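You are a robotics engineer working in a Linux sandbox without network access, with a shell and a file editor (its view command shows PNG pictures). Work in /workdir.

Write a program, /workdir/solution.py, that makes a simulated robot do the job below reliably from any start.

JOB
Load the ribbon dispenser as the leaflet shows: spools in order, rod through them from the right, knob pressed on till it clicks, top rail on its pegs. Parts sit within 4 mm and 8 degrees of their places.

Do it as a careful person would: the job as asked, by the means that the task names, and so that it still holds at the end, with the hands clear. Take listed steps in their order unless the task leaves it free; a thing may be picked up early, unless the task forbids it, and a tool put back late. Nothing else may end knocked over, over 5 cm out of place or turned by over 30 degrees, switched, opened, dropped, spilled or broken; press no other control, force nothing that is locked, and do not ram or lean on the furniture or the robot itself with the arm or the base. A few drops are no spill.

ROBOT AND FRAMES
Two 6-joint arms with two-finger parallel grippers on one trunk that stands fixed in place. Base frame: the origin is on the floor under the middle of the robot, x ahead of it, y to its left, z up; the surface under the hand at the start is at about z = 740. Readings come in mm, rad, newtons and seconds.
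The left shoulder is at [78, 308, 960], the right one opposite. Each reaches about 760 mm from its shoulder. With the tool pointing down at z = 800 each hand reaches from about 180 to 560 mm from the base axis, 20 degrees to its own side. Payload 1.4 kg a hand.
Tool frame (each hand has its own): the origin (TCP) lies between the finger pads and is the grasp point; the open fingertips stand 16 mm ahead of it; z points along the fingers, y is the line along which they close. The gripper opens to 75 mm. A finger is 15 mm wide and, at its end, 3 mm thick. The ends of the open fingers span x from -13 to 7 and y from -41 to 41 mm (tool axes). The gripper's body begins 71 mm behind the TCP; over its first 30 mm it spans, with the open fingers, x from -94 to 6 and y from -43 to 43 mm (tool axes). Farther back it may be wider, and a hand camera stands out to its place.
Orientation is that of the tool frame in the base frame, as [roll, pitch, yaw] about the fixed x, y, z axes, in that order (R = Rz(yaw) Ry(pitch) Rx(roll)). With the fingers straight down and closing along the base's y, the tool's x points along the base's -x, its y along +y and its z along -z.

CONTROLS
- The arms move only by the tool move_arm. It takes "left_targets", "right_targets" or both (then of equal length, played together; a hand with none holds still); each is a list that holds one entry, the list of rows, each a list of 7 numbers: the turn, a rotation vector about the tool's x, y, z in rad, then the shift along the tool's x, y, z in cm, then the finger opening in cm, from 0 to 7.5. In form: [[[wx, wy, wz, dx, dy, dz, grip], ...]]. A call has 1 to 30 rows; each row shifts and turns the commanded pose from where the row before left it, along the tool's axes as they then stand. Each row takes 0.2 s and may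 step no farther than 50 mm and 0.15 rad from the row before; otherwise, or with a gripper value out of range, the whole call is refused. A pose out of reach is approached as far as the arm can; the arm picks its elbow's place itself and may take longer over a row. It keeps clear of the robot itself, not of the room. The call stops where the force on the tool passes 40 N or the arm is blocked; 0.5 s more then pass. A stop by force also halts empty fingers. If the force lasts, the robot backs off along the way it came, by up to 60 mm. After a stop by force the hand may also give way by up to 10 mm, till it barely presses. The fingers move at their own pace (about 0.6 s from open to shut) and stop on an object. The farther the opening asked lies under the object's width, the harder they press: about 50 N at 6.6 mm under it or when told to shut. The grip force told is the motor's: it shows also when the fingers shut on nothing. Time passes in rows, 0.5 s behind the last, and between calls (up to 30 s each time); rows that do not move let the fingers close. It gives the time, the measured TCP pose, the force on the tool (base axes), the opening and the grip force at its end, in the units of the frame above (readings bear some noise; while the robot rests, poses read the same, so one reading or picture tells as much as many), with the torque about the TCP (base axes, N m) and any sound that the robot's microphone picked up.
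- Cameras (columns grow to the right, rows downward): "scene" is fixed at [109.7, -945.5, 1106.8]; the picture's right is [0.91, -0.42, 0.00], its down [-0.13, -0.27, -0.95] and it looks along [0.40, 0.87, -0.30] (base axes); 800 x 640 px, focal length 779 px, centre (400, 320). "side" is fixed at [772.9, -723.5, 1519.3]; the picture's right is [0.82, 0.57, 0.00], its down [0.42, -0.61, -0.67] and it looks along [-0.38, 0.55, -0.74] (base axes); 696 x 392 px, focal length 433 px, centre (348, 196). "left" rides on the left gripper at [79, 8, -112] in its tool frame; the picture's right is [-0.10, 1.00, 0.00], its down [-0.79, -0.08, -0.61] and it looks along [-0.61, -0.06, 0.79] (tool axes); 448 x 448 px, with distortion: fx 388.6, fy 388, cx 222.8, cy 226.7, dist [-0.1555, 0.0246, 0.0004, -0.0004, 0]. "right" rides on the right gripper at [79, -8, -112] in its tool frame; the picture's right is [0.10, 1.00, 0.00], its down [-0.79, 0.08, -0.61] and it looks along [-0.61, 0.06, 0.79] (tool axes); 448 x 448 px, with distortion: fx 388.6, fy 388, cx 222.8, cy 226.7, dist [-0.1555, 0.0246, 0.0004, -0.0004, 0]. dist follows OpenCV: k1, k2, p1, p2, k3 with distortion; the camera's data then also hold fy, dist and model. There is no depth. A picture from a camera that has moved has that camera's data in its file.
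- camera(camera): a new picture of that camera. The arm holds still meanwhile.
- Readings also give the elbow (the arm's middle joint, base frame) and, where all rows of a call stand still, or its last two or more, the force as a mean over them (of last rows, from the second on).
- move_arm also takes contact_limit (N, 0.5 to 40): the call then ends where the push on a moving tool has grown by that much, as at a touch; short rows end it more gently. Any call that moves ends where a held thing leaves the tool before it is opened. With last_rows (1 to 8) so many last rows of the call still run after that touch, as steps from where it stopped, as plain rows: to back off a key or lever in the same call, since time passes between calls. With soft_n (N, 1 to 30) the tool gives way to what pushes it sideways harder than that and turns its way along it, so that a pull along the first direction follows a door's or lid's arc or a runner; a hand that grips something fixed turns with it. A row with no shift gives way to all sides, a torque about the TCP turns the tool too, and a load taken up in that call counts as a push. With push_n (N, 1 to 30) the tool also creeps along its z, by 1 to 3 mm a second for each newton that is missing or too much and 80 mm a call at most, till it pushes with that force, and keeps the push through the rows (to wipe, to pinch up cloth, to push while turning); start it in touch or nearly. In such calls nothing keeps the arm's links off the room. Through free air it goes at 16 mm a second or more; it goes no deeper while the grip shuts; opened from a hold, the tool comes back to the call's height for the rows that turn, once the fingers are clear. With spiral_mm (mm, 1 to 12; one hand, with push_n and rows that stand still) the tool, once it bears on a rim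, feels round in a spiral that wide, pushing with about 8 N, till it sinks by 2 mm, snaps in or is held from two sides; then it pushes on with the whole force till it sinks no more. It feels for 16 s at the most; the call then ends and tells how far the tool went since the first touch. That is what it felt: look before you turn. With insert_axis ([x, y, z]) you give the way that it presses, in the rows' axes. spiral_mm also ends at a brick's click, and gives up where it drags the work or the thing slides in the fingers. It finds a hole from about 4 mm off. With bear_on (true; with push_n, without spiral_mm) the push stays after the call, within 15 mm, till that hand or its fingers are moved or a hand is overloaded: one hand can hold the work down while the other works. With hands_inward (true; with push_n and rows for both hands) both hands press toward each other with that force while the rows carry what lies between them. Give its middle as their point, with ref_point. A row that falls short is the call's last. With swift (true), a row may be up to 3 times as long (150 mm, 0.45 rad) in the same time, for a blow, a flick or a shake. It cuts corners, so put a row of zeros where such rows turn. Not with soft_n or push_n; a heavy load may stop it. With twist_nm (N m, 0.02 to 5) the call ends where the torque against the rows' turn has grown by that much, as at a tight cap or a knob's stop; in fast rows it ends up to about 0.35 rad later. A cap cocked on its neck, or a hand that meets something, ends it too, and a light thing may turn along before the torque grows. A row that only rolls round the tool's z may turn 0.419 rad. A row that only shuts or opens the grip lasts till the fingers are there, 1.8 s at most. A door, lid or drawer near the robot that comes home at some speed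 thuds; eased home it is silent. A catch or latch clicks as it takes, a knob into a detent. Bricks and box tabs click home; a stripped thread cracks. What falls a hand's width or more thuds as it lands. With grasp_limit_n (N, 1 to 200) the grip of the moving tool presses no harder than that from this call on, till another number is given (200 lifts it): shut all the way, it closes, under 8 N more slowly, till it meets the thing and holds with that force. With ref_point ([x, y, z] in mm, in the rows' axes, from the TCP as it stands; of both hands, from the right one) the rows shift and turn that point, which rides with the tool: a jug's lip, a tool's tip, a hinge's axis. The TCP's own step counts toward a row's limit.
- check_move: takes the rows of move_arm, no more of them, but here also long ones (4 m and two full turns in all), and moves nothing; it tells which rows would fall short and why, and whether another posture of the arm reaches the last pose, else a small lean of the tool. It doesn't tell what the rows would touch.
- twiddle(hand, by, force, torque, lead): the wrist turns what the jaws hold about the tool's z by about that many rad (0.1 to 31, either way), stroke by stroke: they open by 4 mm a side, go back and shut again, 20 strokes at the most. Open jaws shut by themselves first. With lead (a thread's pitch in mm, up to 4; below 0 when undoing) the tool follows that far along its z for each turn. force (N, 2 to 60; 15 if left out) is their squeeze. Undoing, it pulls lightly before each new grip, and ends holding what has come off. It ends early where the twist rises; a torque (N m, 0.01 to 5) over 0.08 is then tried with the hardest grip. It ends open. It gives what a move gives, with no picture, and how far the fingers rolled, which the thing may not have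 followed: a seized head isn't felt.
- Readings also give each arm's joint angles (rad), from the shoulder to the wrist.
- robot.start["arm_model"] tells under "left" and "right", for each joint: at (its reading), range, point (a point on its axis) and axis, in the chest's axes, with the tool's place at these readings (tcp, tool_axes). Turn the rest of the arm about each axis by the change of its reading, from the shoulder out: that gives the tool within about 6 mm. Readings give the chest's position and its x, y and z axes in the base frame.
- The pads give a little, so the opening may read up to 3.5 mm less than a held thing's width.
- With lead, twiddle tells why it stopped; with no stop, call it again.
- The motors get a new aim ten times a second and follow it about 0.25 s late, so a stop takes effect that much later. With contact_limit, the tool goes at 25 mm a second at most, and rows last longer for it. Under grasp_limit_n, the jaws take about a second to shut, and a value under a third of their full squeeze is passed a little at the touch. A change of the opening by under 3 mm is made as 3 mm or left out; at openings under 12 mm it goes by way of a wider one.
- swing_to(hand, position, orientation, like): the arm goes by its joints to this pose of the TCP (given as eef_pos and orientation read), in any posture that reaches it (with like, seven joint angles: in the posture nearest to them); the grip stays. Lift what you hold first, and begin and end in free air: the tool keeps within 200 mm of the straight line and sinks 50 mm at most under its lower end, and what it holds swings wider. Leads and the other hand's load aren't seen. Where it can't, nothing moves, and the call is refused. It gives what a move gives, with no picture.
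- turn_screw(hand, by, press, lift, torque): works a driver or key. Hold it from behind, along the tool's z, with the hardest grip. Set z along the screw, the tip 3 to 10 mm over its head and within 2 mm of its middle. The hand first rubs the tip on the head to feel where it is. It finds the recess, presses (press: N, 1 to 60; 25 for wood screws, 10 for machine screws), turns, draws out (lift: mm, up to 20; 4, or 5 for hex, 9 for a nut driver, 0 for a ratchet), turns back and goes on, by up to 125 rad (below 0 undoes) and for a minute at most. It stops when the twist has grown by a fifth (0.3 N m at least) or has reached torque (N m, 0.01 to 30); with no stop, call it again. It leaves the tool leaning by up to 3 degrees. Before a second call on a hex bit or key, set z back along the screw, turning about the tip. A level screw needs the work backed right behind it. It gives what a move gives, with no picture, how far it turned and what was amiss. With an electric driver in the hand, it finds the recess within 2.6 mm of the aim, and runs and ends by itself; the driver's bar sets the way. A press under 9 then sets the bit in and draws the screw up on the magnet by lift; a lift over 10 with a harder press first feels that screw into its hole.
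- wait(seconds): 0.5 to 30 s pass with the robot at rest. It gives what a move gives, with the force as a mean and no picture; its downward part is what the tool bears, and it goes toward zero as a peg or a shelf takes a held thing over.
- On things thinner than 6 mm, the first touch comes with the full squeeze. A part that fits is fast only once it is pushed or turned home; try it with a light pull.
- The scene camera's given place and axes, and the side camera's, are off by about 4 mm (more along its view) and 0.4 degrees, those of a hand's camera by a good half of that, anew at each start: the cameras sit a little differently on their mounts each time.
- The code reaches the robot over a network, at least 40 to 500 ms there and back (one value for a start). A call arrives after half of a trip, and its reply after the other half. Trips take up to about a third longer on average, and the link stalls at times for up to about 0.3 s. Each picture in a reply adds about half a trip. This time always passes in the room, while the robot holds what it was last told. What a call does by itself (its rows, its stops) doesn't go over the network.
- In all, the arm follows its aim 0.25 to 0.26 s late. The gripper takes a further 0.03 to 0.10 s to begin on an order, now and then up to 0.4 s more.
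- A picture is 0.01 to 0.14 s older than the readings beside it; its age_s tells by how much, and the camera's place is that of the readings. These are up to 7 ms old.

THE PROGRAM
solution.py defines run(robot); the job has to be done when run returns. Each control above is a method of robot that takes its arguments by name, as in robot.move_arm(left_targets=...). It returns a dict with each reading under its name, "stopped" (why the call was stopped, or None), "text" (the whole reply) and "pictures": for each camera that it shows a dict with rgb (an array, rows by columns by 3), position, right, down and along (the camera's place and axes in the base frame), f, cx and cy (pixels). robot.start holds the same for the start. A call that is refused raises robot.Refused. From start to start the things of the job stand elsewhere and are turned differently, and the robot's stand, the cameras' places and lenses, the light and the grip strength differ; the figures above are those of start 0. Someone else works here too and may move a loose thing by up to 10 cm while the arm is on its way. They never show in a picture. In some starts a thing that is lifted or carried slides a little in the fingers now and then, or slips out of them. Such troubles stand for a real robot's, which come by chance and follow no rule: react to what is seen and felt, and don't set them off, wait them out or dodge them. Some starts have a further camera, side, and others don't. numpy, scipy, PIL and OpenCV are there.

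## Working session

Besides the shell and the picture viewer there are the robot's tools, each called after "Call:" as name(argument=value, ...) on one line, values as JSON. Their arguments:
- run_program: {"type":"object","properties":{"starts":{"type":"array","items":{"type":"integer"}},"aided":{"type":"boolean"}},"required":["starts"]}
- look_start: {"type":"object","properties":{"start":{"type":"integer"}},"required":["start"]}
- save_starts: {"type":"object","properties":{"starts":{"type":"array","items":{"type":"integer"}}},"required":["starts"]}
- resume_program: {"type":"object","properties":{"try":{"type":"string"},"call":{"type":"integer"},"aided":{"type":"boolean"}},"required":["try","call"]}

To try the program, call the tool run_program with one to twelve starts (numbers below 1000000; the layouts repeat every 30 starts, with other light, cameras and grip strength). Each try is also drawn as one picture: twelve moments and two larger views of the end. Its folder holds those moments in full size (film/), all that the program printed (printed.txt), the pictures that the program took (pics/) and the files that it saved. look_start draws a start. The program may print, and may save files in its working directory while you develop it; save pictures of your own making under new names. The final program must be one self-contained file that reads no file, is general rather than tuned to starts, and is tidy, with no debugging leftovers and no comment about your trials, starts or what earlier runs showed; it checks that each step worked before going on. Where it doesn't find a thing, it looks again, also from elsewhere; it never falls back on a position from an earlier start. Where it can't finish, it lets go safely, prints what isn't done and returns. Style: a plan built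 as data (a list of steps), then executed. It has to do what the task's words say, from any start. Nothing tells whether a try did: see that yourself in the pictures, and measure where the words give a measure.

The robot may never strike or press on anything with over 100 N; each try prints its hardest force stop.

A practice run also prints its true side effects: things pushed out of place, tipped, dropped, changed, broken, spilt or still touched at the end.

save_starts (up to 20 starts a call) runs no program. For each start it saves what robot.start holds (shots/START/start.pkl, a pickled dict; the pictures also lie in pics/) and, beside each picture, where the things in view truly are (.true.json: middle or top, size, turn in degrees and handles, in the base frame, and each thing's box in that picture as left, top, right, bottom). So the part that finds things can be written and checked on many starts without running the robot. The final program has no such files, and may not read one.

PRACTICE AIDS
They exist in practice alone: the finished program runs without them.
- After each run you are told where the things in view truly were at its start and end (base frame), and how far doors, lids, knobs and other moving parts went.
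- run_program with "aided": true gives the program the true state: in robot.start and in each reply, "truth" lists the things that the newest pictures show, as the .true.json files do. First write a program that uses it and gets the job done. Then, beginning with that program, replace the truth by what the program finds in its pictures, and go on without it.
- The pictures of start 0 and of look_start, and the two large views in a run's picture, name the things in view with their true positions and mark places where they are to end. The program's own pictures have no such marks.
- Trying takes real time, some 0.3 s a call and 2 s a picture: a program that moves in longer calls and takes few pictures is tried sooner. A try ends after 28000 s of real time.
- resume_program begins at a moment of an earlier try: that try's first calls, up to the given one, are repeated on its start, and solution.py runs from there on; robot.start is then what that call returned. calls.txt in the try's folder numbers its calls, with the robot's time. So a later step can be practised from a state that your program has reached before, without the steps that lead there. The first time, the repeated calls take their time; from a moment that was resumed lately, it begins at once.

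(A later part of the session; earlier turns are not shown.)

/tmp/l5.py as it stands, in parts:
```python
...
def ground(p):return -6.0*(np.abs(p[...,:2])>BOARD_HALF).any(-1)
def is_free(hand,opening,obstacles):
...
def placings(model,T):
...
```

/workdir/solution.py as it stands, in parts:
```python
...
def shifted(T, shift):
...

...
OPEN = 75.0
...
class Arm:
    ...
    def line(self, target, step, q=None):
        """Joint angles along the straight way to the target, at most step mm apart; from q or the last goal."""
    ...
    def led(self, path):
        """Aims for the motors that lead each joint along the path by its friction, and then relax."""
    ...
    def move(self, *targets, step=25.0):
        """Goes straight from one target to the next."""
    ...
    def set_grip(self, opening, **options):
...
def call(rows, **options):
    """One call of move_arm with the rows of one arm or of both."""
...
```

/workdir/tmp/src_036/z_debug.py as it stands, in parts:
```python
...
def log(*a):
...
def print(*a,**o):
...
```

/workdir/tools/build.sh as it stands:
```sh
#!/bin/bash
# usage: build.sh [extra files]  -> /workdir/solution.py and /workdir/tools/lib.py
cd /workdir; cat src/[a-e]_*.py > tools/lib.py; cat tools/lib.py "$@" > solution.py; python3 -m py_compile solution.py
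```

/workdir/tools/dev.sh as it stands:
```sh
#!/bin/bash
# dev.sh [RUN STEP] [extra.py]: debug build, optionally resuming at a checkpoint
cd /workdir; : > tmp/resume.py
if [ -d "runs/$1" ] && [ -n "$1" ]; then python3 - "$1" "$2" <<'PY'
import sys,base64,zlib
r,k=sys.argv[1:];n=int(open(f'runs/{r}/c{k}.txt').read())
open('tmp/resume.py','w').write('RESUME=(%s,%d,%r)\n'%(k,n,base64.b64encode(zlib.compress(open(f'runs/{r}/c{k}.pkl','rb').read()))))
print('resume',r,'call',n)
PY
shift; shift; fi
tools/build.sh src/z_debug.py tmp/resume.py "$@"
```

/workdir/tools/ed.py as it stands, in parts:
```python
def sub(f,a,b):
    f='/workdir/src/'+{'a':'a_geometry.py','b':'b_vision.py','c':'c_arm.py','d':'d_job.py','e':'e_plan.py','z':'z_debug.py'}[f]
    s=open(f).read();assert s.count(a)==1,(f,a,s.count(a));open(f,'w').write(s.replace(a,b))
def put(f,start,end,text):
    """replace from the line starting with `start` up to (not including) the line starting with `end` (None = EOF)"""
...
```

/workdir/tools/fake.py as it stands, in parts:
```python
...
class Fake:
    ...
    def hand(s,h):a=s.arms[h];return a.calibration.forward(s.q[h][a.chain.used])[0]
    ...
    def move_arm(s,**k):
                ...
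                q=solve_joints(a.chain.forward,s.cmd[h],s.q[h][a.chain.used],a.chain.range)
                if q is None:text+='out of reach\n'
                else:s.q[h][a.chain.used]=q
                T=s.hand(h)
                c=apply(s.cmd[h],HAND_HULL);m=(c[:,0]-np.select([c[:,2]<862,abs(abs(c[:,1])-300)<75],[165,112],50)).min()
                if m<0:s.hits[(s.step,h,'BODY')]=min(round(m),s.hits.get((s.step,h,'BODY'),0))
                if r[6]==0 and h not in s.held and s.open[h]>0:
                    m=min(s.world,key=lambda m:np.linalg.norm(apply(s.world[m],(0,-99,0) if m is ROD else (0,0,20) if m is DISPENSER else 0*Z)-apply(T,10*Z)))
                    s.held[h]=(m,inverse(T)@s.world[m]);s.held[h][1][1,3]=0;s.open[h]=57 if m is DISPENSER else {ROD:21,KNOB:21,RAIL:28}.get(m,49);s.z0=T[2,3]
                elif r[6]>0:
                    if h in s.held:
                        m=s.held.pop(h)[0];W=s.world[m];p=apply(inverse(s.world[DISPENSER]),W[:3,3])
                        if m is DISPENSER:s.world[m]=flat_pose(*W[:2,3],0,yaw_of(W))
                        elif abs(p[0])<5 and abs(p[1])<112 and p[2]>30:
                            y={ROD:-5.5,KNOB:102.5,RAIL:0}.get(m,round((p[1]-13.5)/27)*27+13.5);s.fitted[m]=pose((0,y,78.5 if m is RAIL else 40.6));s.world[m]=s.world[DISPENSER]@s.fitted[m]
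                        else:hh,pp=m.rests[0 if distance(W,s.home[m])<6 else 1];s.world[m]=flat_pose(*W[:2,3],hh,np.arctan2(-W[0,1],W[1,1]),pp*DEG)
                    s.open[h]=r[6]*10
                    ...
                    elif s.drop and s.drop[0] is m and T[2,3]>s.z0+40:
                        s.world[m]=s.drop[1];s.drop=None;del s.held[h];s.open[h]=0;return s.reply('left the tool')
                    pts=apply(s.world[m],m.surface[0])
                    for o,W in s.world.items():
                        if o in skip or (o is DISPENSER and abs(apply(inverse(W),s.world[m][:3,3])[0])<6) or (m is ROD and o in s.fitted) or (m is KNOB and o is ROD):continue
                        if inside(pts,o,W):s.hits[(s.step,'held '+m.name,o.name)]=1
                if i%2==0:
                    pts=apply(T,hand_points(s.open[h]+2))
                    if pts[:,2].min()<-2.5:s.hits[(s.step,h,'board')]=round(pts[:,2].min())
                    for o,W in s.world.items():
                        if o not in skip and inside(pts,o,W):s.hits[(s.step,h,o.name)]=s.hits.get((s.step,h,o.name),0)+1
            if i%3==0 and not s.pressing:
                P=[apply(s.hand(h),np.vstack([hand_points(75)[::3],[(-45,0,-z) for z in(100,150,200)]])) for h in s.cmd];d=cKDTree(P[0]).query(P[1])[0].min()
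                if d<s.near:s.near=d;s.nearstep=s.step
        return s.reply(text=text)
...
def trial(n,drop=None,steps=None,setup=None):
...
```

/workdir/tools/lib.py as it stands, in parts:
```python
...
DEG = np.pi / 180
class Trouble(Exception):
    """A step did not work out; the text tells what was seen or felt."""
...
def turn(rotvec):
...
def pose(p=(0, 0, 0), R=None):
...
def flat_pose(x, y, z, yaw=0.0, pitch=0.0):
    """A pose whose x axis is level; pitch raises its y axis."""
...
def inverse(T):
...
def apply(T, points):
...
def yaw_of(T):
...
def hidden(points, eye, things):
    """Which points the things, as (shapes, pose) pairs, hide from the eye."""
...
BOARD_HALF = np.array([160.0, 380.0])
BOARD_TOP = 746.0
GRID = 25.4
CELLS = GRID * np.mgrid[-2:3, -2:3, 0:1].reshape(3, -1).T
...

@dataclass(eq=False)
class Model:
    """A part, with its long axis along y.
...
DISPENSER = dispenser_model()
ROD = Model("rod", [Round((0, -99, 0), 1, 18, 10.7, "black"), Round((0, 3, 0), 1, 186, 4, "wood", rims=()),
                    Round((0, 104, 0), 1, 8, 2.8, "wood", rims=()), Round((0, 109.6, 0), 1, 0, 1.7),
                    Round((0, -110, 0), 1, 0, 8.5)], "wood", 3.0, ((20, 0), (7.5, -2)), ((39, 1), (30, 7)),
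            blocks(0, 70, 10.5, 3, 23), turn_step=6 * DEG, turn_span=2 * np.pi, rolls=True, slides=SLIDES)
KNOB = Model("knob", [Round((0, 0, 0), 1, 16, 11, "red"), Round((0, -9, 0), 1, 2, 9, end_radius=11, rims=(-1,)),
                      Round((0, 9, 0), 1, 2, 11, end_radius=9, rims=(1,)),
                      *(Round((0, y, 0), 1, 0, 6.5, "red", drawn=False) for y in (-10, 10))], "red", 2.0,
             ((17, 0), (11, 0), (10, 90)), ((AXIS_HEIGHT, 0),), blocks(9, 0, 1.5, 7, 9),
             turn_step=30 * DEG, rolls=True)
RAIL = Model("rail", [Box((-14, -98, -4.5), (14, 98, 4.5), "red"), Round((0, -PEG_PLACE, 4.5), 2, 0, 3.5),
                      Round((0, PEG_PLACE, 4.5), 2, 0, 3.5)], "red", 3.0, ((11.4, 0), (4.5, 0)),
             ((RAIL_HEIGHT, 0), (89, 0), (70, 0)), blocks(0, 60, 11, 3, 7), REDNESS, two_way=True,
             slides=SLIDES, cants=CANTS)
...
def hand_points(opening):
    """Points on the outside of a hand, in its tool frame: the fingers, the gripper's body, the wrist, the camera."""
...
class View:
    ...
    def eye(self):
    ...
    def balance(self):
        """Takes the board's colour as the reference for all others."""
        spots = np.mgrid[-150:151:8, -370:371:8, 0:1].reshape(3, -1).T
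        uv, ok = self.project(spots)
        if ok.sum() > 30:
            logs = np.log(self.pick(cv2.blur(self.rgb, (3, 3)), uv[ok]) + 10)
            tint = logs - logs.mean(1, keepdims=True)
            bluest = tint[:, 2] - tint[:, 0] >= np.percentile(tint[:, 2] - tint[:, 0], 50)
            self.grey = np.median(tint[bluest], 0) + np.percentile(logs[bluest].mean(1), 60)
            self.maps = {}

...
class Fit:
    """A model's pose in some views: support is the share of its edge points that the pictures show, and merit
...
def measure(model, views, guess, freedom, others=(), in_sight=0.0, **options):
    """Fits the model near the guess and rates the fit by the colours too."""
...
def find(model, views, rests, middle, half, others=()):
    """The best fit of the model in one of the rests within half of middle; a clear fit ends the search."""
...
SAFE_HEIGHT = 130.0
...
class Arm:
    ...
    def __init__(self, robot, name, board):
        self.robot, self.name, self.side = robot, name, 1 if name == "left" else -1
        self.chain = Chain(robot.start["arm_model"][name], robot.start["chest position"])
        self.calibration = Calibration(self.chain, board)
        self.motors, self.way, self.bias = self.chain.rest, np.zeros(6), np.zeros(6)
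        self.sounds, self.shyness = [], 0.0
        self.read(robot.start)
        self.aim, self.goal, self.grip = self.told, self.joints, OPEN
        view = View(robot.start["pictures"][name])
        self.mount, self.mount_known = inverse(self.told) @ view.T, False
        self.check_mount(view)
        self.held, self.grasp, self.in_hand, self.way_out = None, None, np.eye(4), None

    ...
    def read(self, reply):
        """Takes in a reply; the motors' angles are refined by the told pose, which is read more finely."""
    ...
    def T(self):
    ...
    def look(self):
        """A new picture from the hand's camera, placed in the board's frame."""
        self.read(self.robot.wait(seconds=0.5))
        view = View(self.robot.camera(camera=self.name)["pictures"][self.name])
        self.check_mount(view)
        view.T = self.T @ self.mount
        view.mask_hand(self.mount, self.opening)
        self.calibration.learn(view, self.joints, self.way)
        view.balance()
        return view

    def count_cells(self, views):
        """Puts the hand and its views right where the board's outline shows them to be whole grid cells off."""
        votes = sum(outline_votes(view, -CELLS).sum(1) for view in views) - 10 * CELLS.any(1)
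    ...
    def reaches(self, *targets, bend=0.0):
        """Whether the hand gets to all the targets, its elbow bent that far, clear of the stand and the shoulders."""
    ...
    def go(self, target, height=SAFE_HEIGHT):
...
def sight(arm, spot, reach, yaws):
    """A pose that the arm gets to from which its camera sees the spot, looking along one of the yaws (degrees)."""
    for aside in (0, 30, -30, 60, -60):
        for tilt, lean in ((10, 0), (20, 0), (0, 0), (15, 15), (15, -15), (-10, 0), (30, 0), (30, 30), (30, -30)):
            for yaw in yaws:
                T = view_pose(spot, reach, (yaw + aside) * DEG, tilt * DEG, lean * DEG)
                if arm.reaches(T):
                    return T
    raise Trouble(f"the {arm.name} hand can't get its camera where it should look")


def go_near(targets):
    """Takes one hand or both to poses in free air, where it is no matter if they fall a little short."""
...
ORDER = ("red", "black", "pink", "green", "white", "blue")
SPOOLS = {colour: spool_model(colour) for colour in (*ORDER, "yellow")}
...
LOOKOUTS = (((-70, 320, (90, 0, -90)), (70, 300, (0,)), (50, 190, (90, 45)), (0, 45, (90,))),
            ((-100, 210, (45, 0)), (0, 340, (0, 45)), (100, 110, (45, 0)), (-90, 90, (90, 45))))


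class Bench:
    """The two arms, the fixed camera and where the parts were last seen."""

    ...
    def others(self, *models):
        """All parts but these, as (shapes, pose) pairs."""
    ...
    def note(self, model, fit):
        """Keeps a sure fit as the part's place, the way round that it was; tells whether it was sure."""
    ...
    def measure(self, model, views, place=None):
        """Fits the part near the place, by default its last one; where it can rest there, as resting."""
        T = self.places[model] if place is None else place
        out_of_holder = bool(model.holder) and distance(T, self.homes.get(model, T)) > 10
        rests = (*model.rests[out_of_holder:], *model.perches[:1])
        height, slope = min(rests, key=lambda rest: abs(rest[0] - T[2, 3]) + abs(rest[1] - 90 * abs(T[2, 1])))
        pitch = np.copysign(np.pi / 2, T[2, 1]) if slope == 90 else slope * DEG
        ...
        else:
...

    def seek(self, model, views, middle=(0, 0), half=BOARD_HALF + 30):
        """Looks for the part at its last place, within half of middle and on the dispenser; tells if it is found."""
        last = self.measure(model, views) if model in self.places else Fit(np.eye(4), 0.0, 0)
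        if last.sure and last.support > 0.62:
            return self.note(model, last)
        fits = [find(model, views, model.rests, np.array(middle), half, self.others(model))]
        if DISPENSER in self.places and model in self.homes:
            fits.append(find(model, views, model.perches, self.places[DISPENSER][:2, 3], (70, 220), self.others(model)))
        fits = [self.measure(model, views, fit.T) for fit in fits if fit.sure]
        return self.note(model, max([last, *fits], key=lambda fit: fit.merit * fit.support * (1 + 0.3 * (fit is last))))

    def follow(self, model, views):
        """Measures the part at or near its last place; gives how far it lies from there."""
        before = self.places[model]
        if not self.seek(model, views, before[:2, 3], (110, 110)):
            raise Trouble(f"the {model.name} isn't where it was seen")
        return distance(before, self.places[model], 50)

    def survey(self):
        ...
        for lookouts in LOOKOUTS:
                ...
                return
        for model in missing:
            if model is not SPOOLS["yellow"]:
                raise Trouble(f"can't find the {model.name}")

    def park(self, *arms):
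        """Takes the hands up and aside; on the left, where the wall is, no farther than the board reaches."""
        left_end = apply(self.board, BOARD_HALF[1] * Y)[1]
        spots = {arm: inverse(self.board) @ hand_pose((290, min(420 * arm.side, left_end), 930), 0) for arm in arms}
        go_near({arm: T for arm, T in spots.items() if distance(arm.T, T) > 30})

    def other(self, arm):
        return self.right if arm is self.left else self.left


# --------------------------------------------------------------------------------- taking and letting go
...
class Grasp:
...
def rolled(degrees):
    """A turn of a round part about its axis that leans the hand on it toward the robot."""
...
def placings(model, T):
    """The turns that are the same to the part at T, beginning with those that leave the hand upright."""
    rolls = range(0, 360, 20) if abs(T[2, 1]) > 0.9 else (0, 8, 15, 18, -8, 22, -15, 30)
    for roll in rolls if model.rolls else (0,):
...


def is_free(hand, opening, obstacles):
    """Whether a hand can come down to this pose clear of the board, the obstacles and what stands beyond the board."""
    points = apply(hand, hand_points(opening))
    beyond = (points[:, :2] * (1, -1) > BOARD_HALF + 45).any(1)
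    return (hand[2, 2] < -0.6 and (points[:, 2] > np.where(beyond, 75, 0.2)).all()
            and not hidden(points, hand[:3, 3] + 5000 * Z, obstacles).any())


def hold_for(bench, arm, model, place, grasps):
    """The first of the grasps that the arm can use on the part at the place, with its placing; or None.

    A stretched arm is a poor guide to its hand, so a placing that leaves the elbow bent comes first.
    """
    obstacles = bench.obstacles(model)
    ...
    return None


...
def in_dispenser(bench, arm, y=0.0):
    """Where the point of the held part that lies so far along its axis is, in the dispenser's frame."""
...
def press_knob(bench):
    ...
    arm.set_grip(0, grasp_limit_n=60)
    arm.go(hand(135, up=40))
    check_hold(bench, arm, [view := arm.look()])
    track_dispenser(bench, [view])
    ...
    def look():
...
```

View /workdir/tmp/a.png

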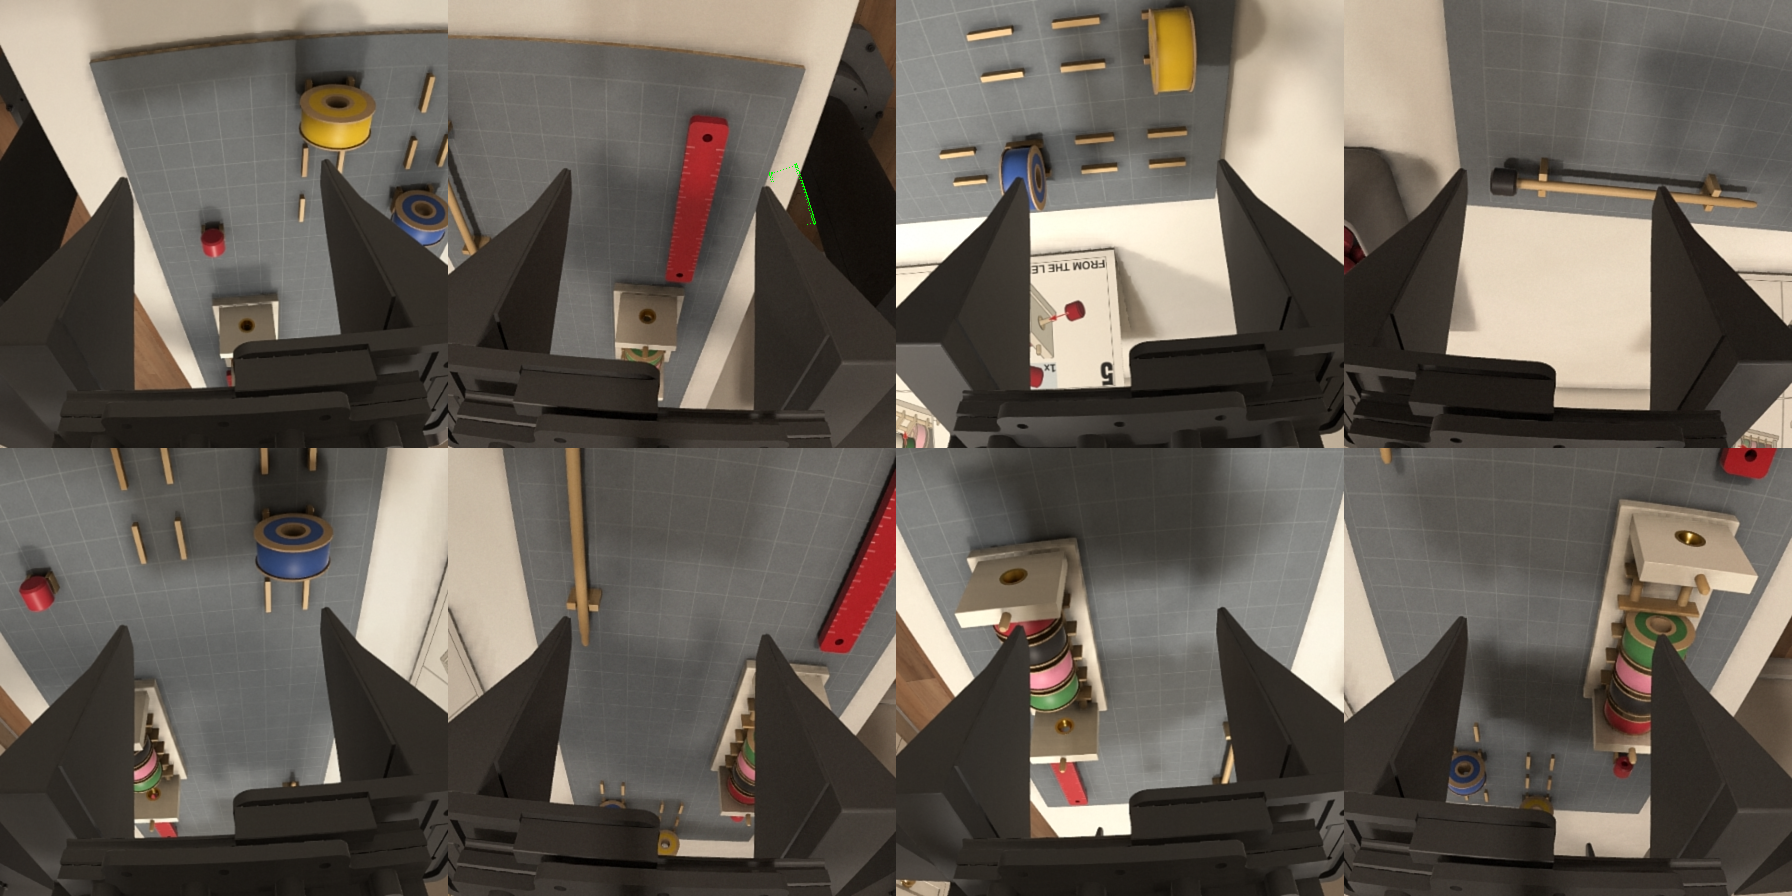

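```bash
cd /workdir && rm -rf tmp/src_039 && cp -r src tmp/src_039 && cd tools && cat ed.py && cat > /tmp/e1.py <<'E'
from ed import *
B,C,D='b_vision','c_arm','d_job'
sub(B,'''BOARD_TOP = 746.0
''','''BOARD_TOP, BOARD_THICKNESS = 746.0, 6.0
WALL = 640.0
''')
sub(B,'''@dataclass(eq=False)
class Model:''','''def ground(points):
    """The height of what lies under the points: the board's top or, beyond its edge, the table's."""
    return -BOARD_THICKNESS * (np.abs(points)[..., :2] > BOARD_HALF).any(-1)


@dataclass(eq=False)
class Model:''')
sub(B,'''        """Takes the board's colour as the reference for all others."""''','''        """Takes the board's colour, if it shows, as the reference for all others."""''')
sub(C,'''        self.mount, self.mount_known = inverse(self.told) @ view.T, False
''','''        self.mount, self.mount_known, self.grey = inverse(self.told) @ view.T, False, view.grey
''')
sub(C,'''        view.T = self.T @ self.mount
        view.mask_hand''','''        view.T, view.grey = self.T @ self.mount, self.grey
        view.mask_hand''')
sub(C,'''        view.balance()
        return view

    def count_cells''','''        view.balance()
        self.grey = view.grey
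        return view

    def count_cells''')
sub(C,'''                if arm.reaches(T):
                    return T''','''                if T[1, 3] < WALL - 170 and arm.reaches(T):
                    return T''')
sub(D,'''(-90, 90, (90, 45))))
''','''(-90, 90, (90, 45))))

# Looks of the left hand at the table beside and behind the board, where a part that fell may have rolled to.
TABLE_LOOKOUTS = ((-50, 480, (90,)), (-50, 560, (90,)), (170, 540, (90, 45)), (250, 330, (0, 45)))
''')
sub(D,'''        rests = (*model.rests[out_of_holder:], *model.perches[:1])
''','''        rests = np.add((*model.rests[out_of_holder:], *model.perches[:1]), (ground(T[:2, 3]), 0))
''')
put(D,'''    def seek(self''','''    def follow(self''','''    def seek(self, model, views, middle=(0, 0), half=BOARD_HALF + 30):
        """Looks for the part at its last place, within half of middle and on the dispenser; tells if it is found.

        Beyond the board much else can look like a part, so a find there needs more proof.
        """
        last = self.measure(model, views) if model in self.places else Fit(np.eye(4), 0.0, 0)
        if last.sure and last.support > 0.62:
            return self.note(model, last)
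        rests = [(height + ground(middle), pitch) for height, pitch in model.rests]
        fits = [find(model, views, rests, np.array(middle), half, self.others(model))]
        if DISPENSER in self.places and model in self.homes:
            fits.append(find(model, views, model.perches, self.places[DISPENSER][:2, 3], (70, 220), self.others(model)))
        fits = [self.measure(model, views, fit.T) for fit in fits
                if fit.sure and (fit.support > 0.68 or not ground(fit.T[:2, 3]))]
        return self.note(model, max([last, *fits], key=lambda fit: fit.merit * fit.support * (1 + 0.3 * (fit is last))))

''')
sub(D,'''        for model in missing:
            if model is not SPOOLS["yellow"]:
                raise Trouble(f"can't find the {model.name}")
''','''        for model in missing:
            if model is not SPOOLS["yellow"]:
                self.seek_on_table(model)

    def seek_on_table(self, model):
        views = []
        for x, y, yaws in TABLE_LOOKOUTS:
            with suppress(Trouble):
                go_near({self.left: sight(self.left, (x, y, 0), 400, yaws)})
                views.append(self.left.look())
        if not self.seek(model, views, (60, 460), (270, 230)):
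            raise Trouble(f"can't find the {model.name}")
        self.homes.setdefault(model, self.places[model])
''')
sub(D,'''(0, 8, 15, 18, -8, 22, -15, 30)''','''(0, 8, 15, 18, -8, 22, -15, 30, -30, 39, -39, 48, -48)''')
put(D,'''def is_free(''','''def hold_for(''','''def is_free(hand, opening, obstacles):
    """Whether a hand can come down to this pose clear of the board, the obstacles and what stands beyond the board.

    Where it reaches for a part out there, it keeps to the part's near side.
    """
    points, spot = apply(hand, hand_points(opening)), hand[:2, 3]
    beyond = (points[:, :2] * (1, -1) > np.maximum(BOARD_HALF + 45, spot * (1, -1) + 25)).any(1)
    return (hand[2, 2] < -0.6 and points[:, 1].max() < max(WALL, spot[1] + 25)
            and (points[:, 2] > np.where(beyond, 75, ground(points) + 0.2)).all()
            and not hidden(points, hand[:3, 3] + 5000 * Z, obstacles).any())


''')
sub(D,'''    arm.go(hand(135, up=40))
''','''    arm.go(hand(135, up=40), 85 if in_dispenser(bench, arm)[1] > 120 else SAFE_HEIGHT)
''')
E
PYTHONPATH=.:$PYTHONPATH python3 /tmp/e1.py && cd .. && tools/build.sh && diff -r tmp/src_039 src | grep -c '^[<>]'
```

```text
def sub(f,a,b):
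    f='/workdir/src/'+{'a':'a_geometry.py','b':'b_vision.py','c':'c_arm.py','d':'d_job.py','e':'e_plan.py','z':'z_debug.py'}[f]
    s=open(f).read();assert s.count(a)==1,(f,a,s.count(a));open(f,'w').write(s.replace(a,b))
def put(f,start,end,text):
    """replace from the line starting with `start` up to (not including) the line starting with `end` (None = EOF)"""
    f='/workdir/src/'+{'a':'a_geometry.py','b':'b_vision.py','c':'c_arm.py','d':'d_job.py','e':'e_plan.py','z':'z_debug.py'}[f]
    s=open(f).read();assert s.count('\n'+start)==1,(f,start,s.count('\n'+start));i=s.index('\n'+start)+1
    j=len(s) if end is None else s.index('\n'+end,i)+1
    open(f,'w').write(s[:i]+text+s[j:])Traceback (most recent call last):
  File "/tmp/e1.py", line 3, in <module>
    sub(B,'''BOARD_TOP = 746.0
    ~~~^^^^^^^^^^^^^^^^^^^^^^^
    ''','''BOARD_TOP, BOARD_THICKNESS = 746.0, 6.0
    ^^^^^^^^^^^^^^^^^^^^^^^^^^^^^^^^^^^^^^^^^^^^^^
    WALL = 640.0
    ^^^^^^^^^^^^
    ''')
    ^^^^
  File "/workdir/tools/ed.py", line 2, in sub
    f='/workdir/src/'+{'a':'a_geometry.py','b':'b_vision.py','c':'c_arm.py','d':'d_job.py','e':'e_plan.py','z':'z_debug.py'}[f]
                      ~~~~~~~~~~~~~~~~~~~~~~~~~~~~~~~~~~~~~~~~~~~~~~~~~~~~~~~~~~~~~~~~~~~~~~~~~~~~~~~~~~~~~~~~~~~~~~~~~~~~~~^^^
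KeyError: 'b_vision'
```

```bash
cd /workdir/tools && python3 - <<'E'
s=open('/tmp/e1.py').read()
s=s.replace("B,C,D='b_vision','c_arm','d_job'","B,C,D='bcd'")
a="""sub(D,'''(0, 8, 15, 18, -8, 22, -15, 30)''','''(0, 8, 15, 18, -8, 22, -15, 30, -30, 39, -39, 48, -48)''')"""
assert a in s
s=s.replace(a,"""put(D,'def placings(','def is_free(','''def placings(model, T):
    \"\"\"The turns that are the same to the part at T, beginning with those that leave the hand upright.

    Beyond the board the hand may have to lean far over, to reach out or to keep off the wall.
    \"\"\"
    steep = (-30, 39, -39, 48, -48) if ground(T[:2, 3]) else ()
    rolls = range(0, 360, 20) if abs(T[2, 1]) > 0.9 else (0, 8, 15, 18, -8, 22, -15, 30, *steep)
    for roll in rolls if model.rolls else (0,):
        for flip in (0, np.pi) if model.two_way else (0,):
            yield rolled(roll) @ pose(R=turn(Z * flip))


''')""")
open('/tmp/e1.py','w').write(s)
E
PYTHONPATH=.:$PYTHONPATH python3 /tmp/e1.py && cd .. && tools/build.sh && diff -r tmp/src_039 src | grep -c '^[<>]'
cd tools; cat > fake_table.py <<'E'
"""fake_table.py seed count: mock runs in which a spool or the knob ends on the table beyond the board"""
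import fake,lib
from fake import *
rng=np.random.default_rng(int(sys.argv[1]))
for it in range(int(sys.argv[2])):
    n=int(rng.integers(30));m=[KNOB,SPOOLS[ORDER[rng.integers(6)]]][it%2];zone=(0,0,1,2)[it//2%4];h,p=m.rests[1 if rng.random()<.8 else 2];r=11 if m is KNOB else 25
    x,y,yaw={0:(rng.uniform(-170,200),670-r-rng.uniform(4,40),np.pi/2+rng.normal()*.4),1:(rng.uniform(-170,200),rng.uniform(420,600),rng.uniform(0,3.14)),2:(rng.uniform(200,330),rng.uniform(260,450),rng.normal()*.5)}[zone]
    T=flat_pose(x,y,h-6,yaw+np.pi*rng.integers(2),p*DEG)
    print(zone,m.name,T[:3,3].round(),'yaw %.0f pitch %d'%(yaw_of(T)/DEG,p),end=' :: ')
    said=[];lib.print=lambda *a:said.append(' '.join(a)[-48:])
    trial(n,(m,T));print('     ',*dict.fromkeys(said[1:-1]),sep=' | ') if len(said)>1 else 0
E
python3 - <<'E'
s=open('fake.py').read()
s=s.replace("if pts[:,2].min()<-2.5:s.hits[(s.step,h,'board')]=round(pts[:,2].min())","""if (low:=(pts[:,2]-ground(pts)).min())<-2.5:s.hits[(s.step,h,'board')]=round(low)
                    if (far:=max(pts[:,1].max(),apply(T,(-145,0,-250))[1])-668)>0:s.hits[(s.step,h,'WALL')]=max(round(far),s.hits.get((s.step,h,'WALL'),0))""")
open('fake.py','w').write(s)
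E
(OMP_NUM_THREADS=1 timeout 560 python3 fake_table.py 1 16 > /tmp/f1.txt 2>&1 & OMP_NUM_THREADS=1 timeout 560 python3 fake_table.py 2 16 > /tmp/f2.txt 2>&1; wait); cat /tmp/f1.txt /tmp/f2.txt | cut -c1-250
```

```text
67
0 knob [-117.  621.    4.] yaw -69 pitch 90 :: 14 t 654 cpu 14 fitted 9 D [-10. -30.] 0 near 49 press the kn 
0 white spool [-58. 625.  19.] yaw 91 pitch 0 :: 16 t 484 cpu 16 fitted 4 D [-25.  75.] 0 near 97 load the whi 
      | rs closed to 49 mm on the white spool, not to 22
0 knob [ 98. 636.   4.] yaw 80 pitch 90 :: 3 t 673 cpu 19 fitted 9 D [-100.  -15.] 0 near 49 push the rod 
0 white spool [ 26. 624.  19.] yaw -86 pitch 0 :: 18 t 482 cpu 16 fitted 4 D [-10.  30.] 0 near 57 load the whi 
      | rs closed to 49 mm on the white spool, not to 22
1 knob [121. 454.   5.] yaw -36 pitch 0 :: 20 t 652 cpu 18 fitted 9 D [-10.  60.] 0 near 49 push the rod 
1 blue spool [ 96. 570.  19.] yaw -129 pitch 0 :: 25 t 646 cpu 19 fitted 9 D [-10.  30.] 0 near 49 push the rod 
2 knob [319. 417.   5.] yaw -3 pitch 0 :: 29 t 672 cpu 18 fitted 9 D [-55. -15.] 0 near 49 press the kn 
2 black spool [241. 391.  19.] yaw 25 pitch 0 :: 19 t 247 cpu 16 fitted 1 D [-10.  15.] 0 near 57 find the par 
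      | nd can get hold of the black spool where it lies
0 knob [-73. 640.   5.] yaw 38 pitch 0 :: 16 t 574 cpu 19 fitted 7 D [-25.  75.] 0 near 49 push the rod 
      | : no hand can get hold of the knob where it lies
0 red spool [ 31. 634.  19.] yaw -125 pitch 0 :: 18 t 236 cpu 12 fitted 0 D [-10.  30.] 0 near 57 load the red 
      | hand can get hold of the red spool where it lies
0 knob [-14. 631.   5.] yaw 66 pitch 0 :: 23 t 468 cpu 20 fitted 6 D [ 35. -45.] 0 near 56 lay the knob {('lay the knob ready', 'left', 'BODY'): -22}
      | : no hand can get hold of the knob where it lies
0 red spool [-54. 630.  19.] yaw 82 pitch 0 :: 3 t 278 cpu 11 fitted 0 D [-100.  -15.] 0 near 57 load the red 
      | gers closed to 49 mm on the red spool, not to 22
1 knob [-121.  511.    5.] yaw -39 pitch 0 :: 29 t 676 cpu 17 fitted 9 D [-55. -15.] 0 near 49 press the kn 
1 red spool [-25. 462.  19.] yaw -29 pitch 0 :: 4 t 627 cpu 14 fitted 9 D [-10. -45.] 0 near 49 push the rod 
2 knob [247. 382.   5.] yaw -2 pitch 0 :: 24 t 675 cpu 21 fitted 9 D [-70. -15.] 0 near 49 push the rod 
2 white spool [318. 263.  19.] yaw 153 pitch 0 :: 11 t 392 cpu 19 fitted 4 D [-25. -30.] 0 near 57 load the whi 
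      | nd can get hold of the white spool where it lies
0 knob [131. 652.   5.] yaw 131 pitch 0 :: 25 t 577 cpu 15 fitted 7 D [-10.  30.] 0 near 49 push the rod 
      | : no hand can get hold of the knob where it lies
0 white spool [-14. 618.  19.] yaw 102 pitch 0 :: 4 t 482 cpu 16 fitted 4 D [-10. -45.] 0 near 57 load the whi 
      | rs closed to 49 mm on the white spool, not to 22
0 knob [172. 638.   5.] yaw -128 pitch 0 :: 26 t 576 cpu 15 fitted 7 D [ 5. -0.] 0 near 49 push the rod 
      | : no hand can get hold of the knob where it lies
0 pink spool [ 50. 610.  19.] yaw 80 pitch 0 :: 19 t 365 cpu 13 fitted 2 D [-10.  15.] 0 near 57 load the pin 
      | ers closed to 49 mm on the pink spool, not to 22
1 knob [ -1. 582.   5.] yaw 150 pitch 0 :: 23 t 709 cpu 42 fitted 9 D [ 35. -45.] 0 near 49 push the rod {('lay the knob ready', 'left', 'BODY'): -22}
     
1 white spool [-163.  570.   19.] yaw 18 pitch 0 :: 22 t 620 cpu 16 fitted 9 D [-25.  45.] 0 near 49 push the rod 
2 knob [290. 365.   4.] yaw -168 pitch 90 :: 18 t 684 cpu 19 fitted 9 D [-10.  30.] 0 near 49 push the rod 
2 pink spool [328. 345.  19.] yaw -139 pitch 0 :: 8 t 327 cpu 14 fitted 2 D [-100.  -15.] 0 near 57 load the pin 
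      | and can get hold of the pink spool where it lies
0 knob [-35. 636.   5.] yaw -89 pitch 0 :: 7 t 686 cpu 18 fitted 9 D [-70.  45.] 0 near 49 press the kn 
0 pink spool [-93. 621.  19.] yaw -100 pitch 0 :: 27 t 367 cpu 14 fitted 2 D [-10.  45.] 0 near 57 find the par 
      | ers closed to 49 mm on the pink spool, not to 22
0 knob [191. 633.   5.] yaw -72 pitch 0 :: 7 t 582 cpu 15 fitted 7 D [-70.  45.] 0 near 49 push the rod 
      | : no hand can get hold of the knob where it lies
0 green spool [191. 619.  19.] yaw -57 pitch 0 :: 16 t 375 cpu 12 fitted 3 D [-25.  75.] 0 near 97 load the gre 
      | nd can get hold of the green spool where it lies
1 knob [-94. 466.   5.] yaw 84 pitch 0 :: 16 t 673 cpu 18 fitted 9 D [-25.  75.] 0 near 49 press the kn 
1 green spool [  4. 526.  19.] yaw 113 pitch 0 :: 28 t 621 cpu 17 fitted 9 D [-10. -30.] 0 near 49 push the rod 
2 knob [234. 340.   5.] yaw -161 pitch 0 :: 26 t 743 cpu 42 fitted 9 D [ 5. -0.] 0 near 49 push the rod 
     
2 red spool [215. 297.  19.] yaw -157 pitch 0 :: 19 t 203 cpu 14 fitted 0 D [-10.  15.] 0 near 57 load the red 
      | hand can get hold of the red spool where it lies
```

```bash
cd /workdir/tools && cat > /tmp/e1.py <<'E'
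from ed import *
put('d','def is_free(','def hold_for(','''def is_free(hand, opening, obstacles):
    """Whether a hand can come down to this pose clear of the board, the obstacles and the wall.

    It keeps high over what stands behind the board and to its right, unless the part has rolled past that.
    """
    points, spot = apply(hand, hand_points(opening)), hand[:2, 3]
    beyond = ((points[:, :2] * (1, -1) > BOARD_HALF + 45) & (spot * (1, -1) < BOARD_HALF + 45)).any(1)
    return (hand[2, 2] < -0.6 and points[:, 1].max() < max(WALL, spot[1] + 25)
            and (points[:, 2] > np.where(beyond, 75, ground(points) + 0.2)).all()
            and not hidden(points, hand[:3, 3] + 5000 * Z, obstacles).any())


''')
s=open('fake.py').read()
a="{ROD:21,KNOB:21,RAIL:28}.get(m,49)"
assert a in s;open('fake.py','w').write(s.replace(a,"{ROD:21,KNOB:21,RAIL:28}.get(m,21 if abs(s.held[h][1][1,1])>.7 else 49)"))
E
PYTHONPATH=.:$PYTHONPATH python3 /tmp/e1.py && cd .. && tools/build.sh; cd tools
(OMP_NUM_THREADS=1 timeout 560 python3 fake_table.py 1 16 > /tmp/f1.txt 2>&1 & OMP_NUM_THREADS=1 timeout 560 python3 fake_table.py 2 16 > /tmp/f2.txt 2>&1; wait); cat /tmp/f1.txt /tmp/f2.txt | sed 's/D \[[^]]*\] 0 near .. ............//' | cut -c1-200
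```

```text
0 knob [-117.  621.    4.] yaw -69 pitch 90 :: 14 t 654 cpu 15 fitted 9  
0 white spool [-58. 625.  19.] yaw 91 pitch 0 :: 16 t 648 cpu 17 fitted 9  
0 knob [ 98. 636.   4.] yaw 80 pitch 90 :: 3 t 673 cpu 21 fitted 9  
0 white spool [ 26. 624.  19.] yaw -86 pitch 0 :: 18 t 648 cpu 16 fitted 9  
1 knob [121. 454.   5.] yaw -36 pitch 0 :: 20 t 652 cpu 18 fitted 9  
1 blue spool [ 96. 570.  19.] yaw -129 pitch 0 :: 25 t 646 cpu 18 fitted 9  
2 knob [319. 417.   5.] yaw -3 pitch 0 :: 29 t 672 cpu 22 fitted 9  
2 black spool [241. 391.  19.] yaw 25 pitch 0 :: 19 t 586 cpu 12 fitted 9  
0 knob [-73. 640.   5.] yaw 38 pitch 0 :: 16 t 574 cpu 17 fitted 7  
      | : no hand can get hold of the knob where it lies
0 red spool [ 31. 634.  19.] yaw -125 pitch 0 :: 18 t 236 cpu 10 fitted 0  
      | hand can get hold of the red spool where it lies
0 knob [-14. 631.   5.] yaw 66 pitch 0 :: 23 t 468 cpu 18 fitted 6  {('lay the knob ready', 'left', 'BODY'): -22}
      | : no hand can get hold of the knob where it lies
0 red spool [-54. 630.  19.] yaw 82 pitch 0 :: 3 t 625 cpu 14 fitted 9  
1 knob [-121.  511.    5.] yaw -39 pitch 0 :: 29 t 676 cpu 18 fitted 9  
1 red spool [-25. 462.  19.] yaw -29 pitch 0 :: 4 t 627 cpu 15 fitted 9  
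2 knob [247. 382.   5.] yaw -2 pitch 0 :: 24 t 675 cpu 22 fitted 9  
2 white spool [318. 263.  19.] yaw 153 pitch 0 :: 11 t 392 cpu 92 fitted 4  
      | nd can get hold of the white spool where it lies
0 knob [131. 652.   5.] yaw 131 pitch 0 :: 25 t 577 cpu 16 fitted 7  
      | : no hand can get hold of the knob where it lies
0 white spool [-14. 618.  19.] yaw 102 pitch 0 :: 4 t 652 cpu 17 fitted 9  
0 knob [172. 638.   5.] yaw -128 pitch 0 :: 26 t 576 cpu 17 fitted 7  
      | : no hand can get hold of the knob where it lies
0 pink spool [ 50. 610.  19.] yaw 80 pitch 0 :: 19 t 613 cpu 14 fitted 9  
1 knob [ -1. 582.   5.] yaw 150 pitch 0 :: 23 t 709 cpu 42 fitted 9  {('lay the knob ready', 'left', 'BODY'): -22}
     
1 white spool [-163.  570.   19.] yaw 18 pitch 0 :: 22 t 620 cpu 15 fitted 9  
2 knob [290. 365.   4.] yaw -168 pitch 90 :: 18 t 685 cpu 23 fitted 9  
2 pink spool [328. 345.  19.] yaw -139 pitch 0 :: 8 t 327 cpu 95 fitted 2  
      | and can get hold of the pink spool where it lies
0 knob [-35. 636.   5.] yaw -89 pitch 0 :: 7 t 686 cpu 16 fitted 9  
0 pink spool [-93. 621.  19.] yaw -100 pitch 0 :: 27 t 614 cpu 13 fitted 9  
0 knob [191. 633.   5.] yaw -72 pitch 0 :: 7 t 582 cpu 15 fitted 7  
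      | : no hand can get hold of the knob where it lies
0 green spool [191. 619.  19.] yaw -57 pitch 0 :: 16 t 375 cpu 12 fitted 3  
      | nd can get hold of the green spool where it lies
1 knob [-94. 466.   5.] yaw 84 pitch 0 :: 16 t 673 cpu 19 fitted 9  
1 green spool [  4. 526.  19.] yaw 113 pitch 0 :: 28 t 621 cpu 14 fitted 9  
2 knob [234. 340.   5.] yaw -161 pitch 0 :: 26 t 743 cpu 28 fitted 9  
     
2 red spool [215. 297.  19.] yaw -157 pitch 0 :: 19 t 586 cpu 12 fitted 9  
```

```bash
cd /workdir && cat > tmp/stage_table.py <<'E'

import random
STAGE={}
_sgrip=grip
def grip(bench,arm,model,grasp):
    _sgrip(bench,arm,model,grasp)
    if 'plan' not in STAGE:
        rng=STAGE['rng']=random.Random(str(bench.board[:2,3].round(3)))
        STAGE['plan']={KNOB:rng.choice([0,0,1,2]),SPOOLS[rng.choice(ORDER)]:rng.choice([0,0,1,2])}
        log('STAGED',{m.name:k for m,k in STAGE['plan'].items()})
    if model not in STAGE['plan']:return
    zone,rng=STAGE['plan'].pop(model),STAGE['rng'];r=11 if model is KNOB else 25
    for k in range(300):
        x,y,yaw={0:(rng.uniform(-90,60),500,90+rng.uniform(-15,15)),1:(rng.uniform(-120,150),rng.uniform(430,520),rng.uniform(0,90)),2:(rng.uniform(200,260),rng.uniform(320,420),rng.uniform(-30,90))}[zone if k<200 else 1]
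        hand=flat_pose(x,y,r-6+4,yaw*DEG)@rolled(rng.choice([0,0,15]) if zone==2 else 0)@inverse(arm.in_hand)
        if arm.reaches(hand,shifted(hand,40*Z),shifted(hand,50*Y*(zone==0)),bend=.3) and is_free(hand,60,[]):break
    try:
        arm.go(hand)
        if zone==0:
            rows=arm.rows(arm.led(arm.line(shifted(hand,50*Y+25*Z),14)))
            for row in rows[2:]:row[6]=7.5
            arm.grip=OPEN;call({arm:rows})
        else:arm.set_grip(min(arm.opening+20,75))
    except Trouble as t:log('stage trouble',t)
    arm.held=None;arm.move(shifted(arm.T,70*Z))
    raise Trouble('STAGED %s zone %d at %.0f %.0f yaw %.0f'%(model.name,zone,x,y,yaw))
E
tools/dev.sh tmp/stage_table.py
```

```text
(no output)
```

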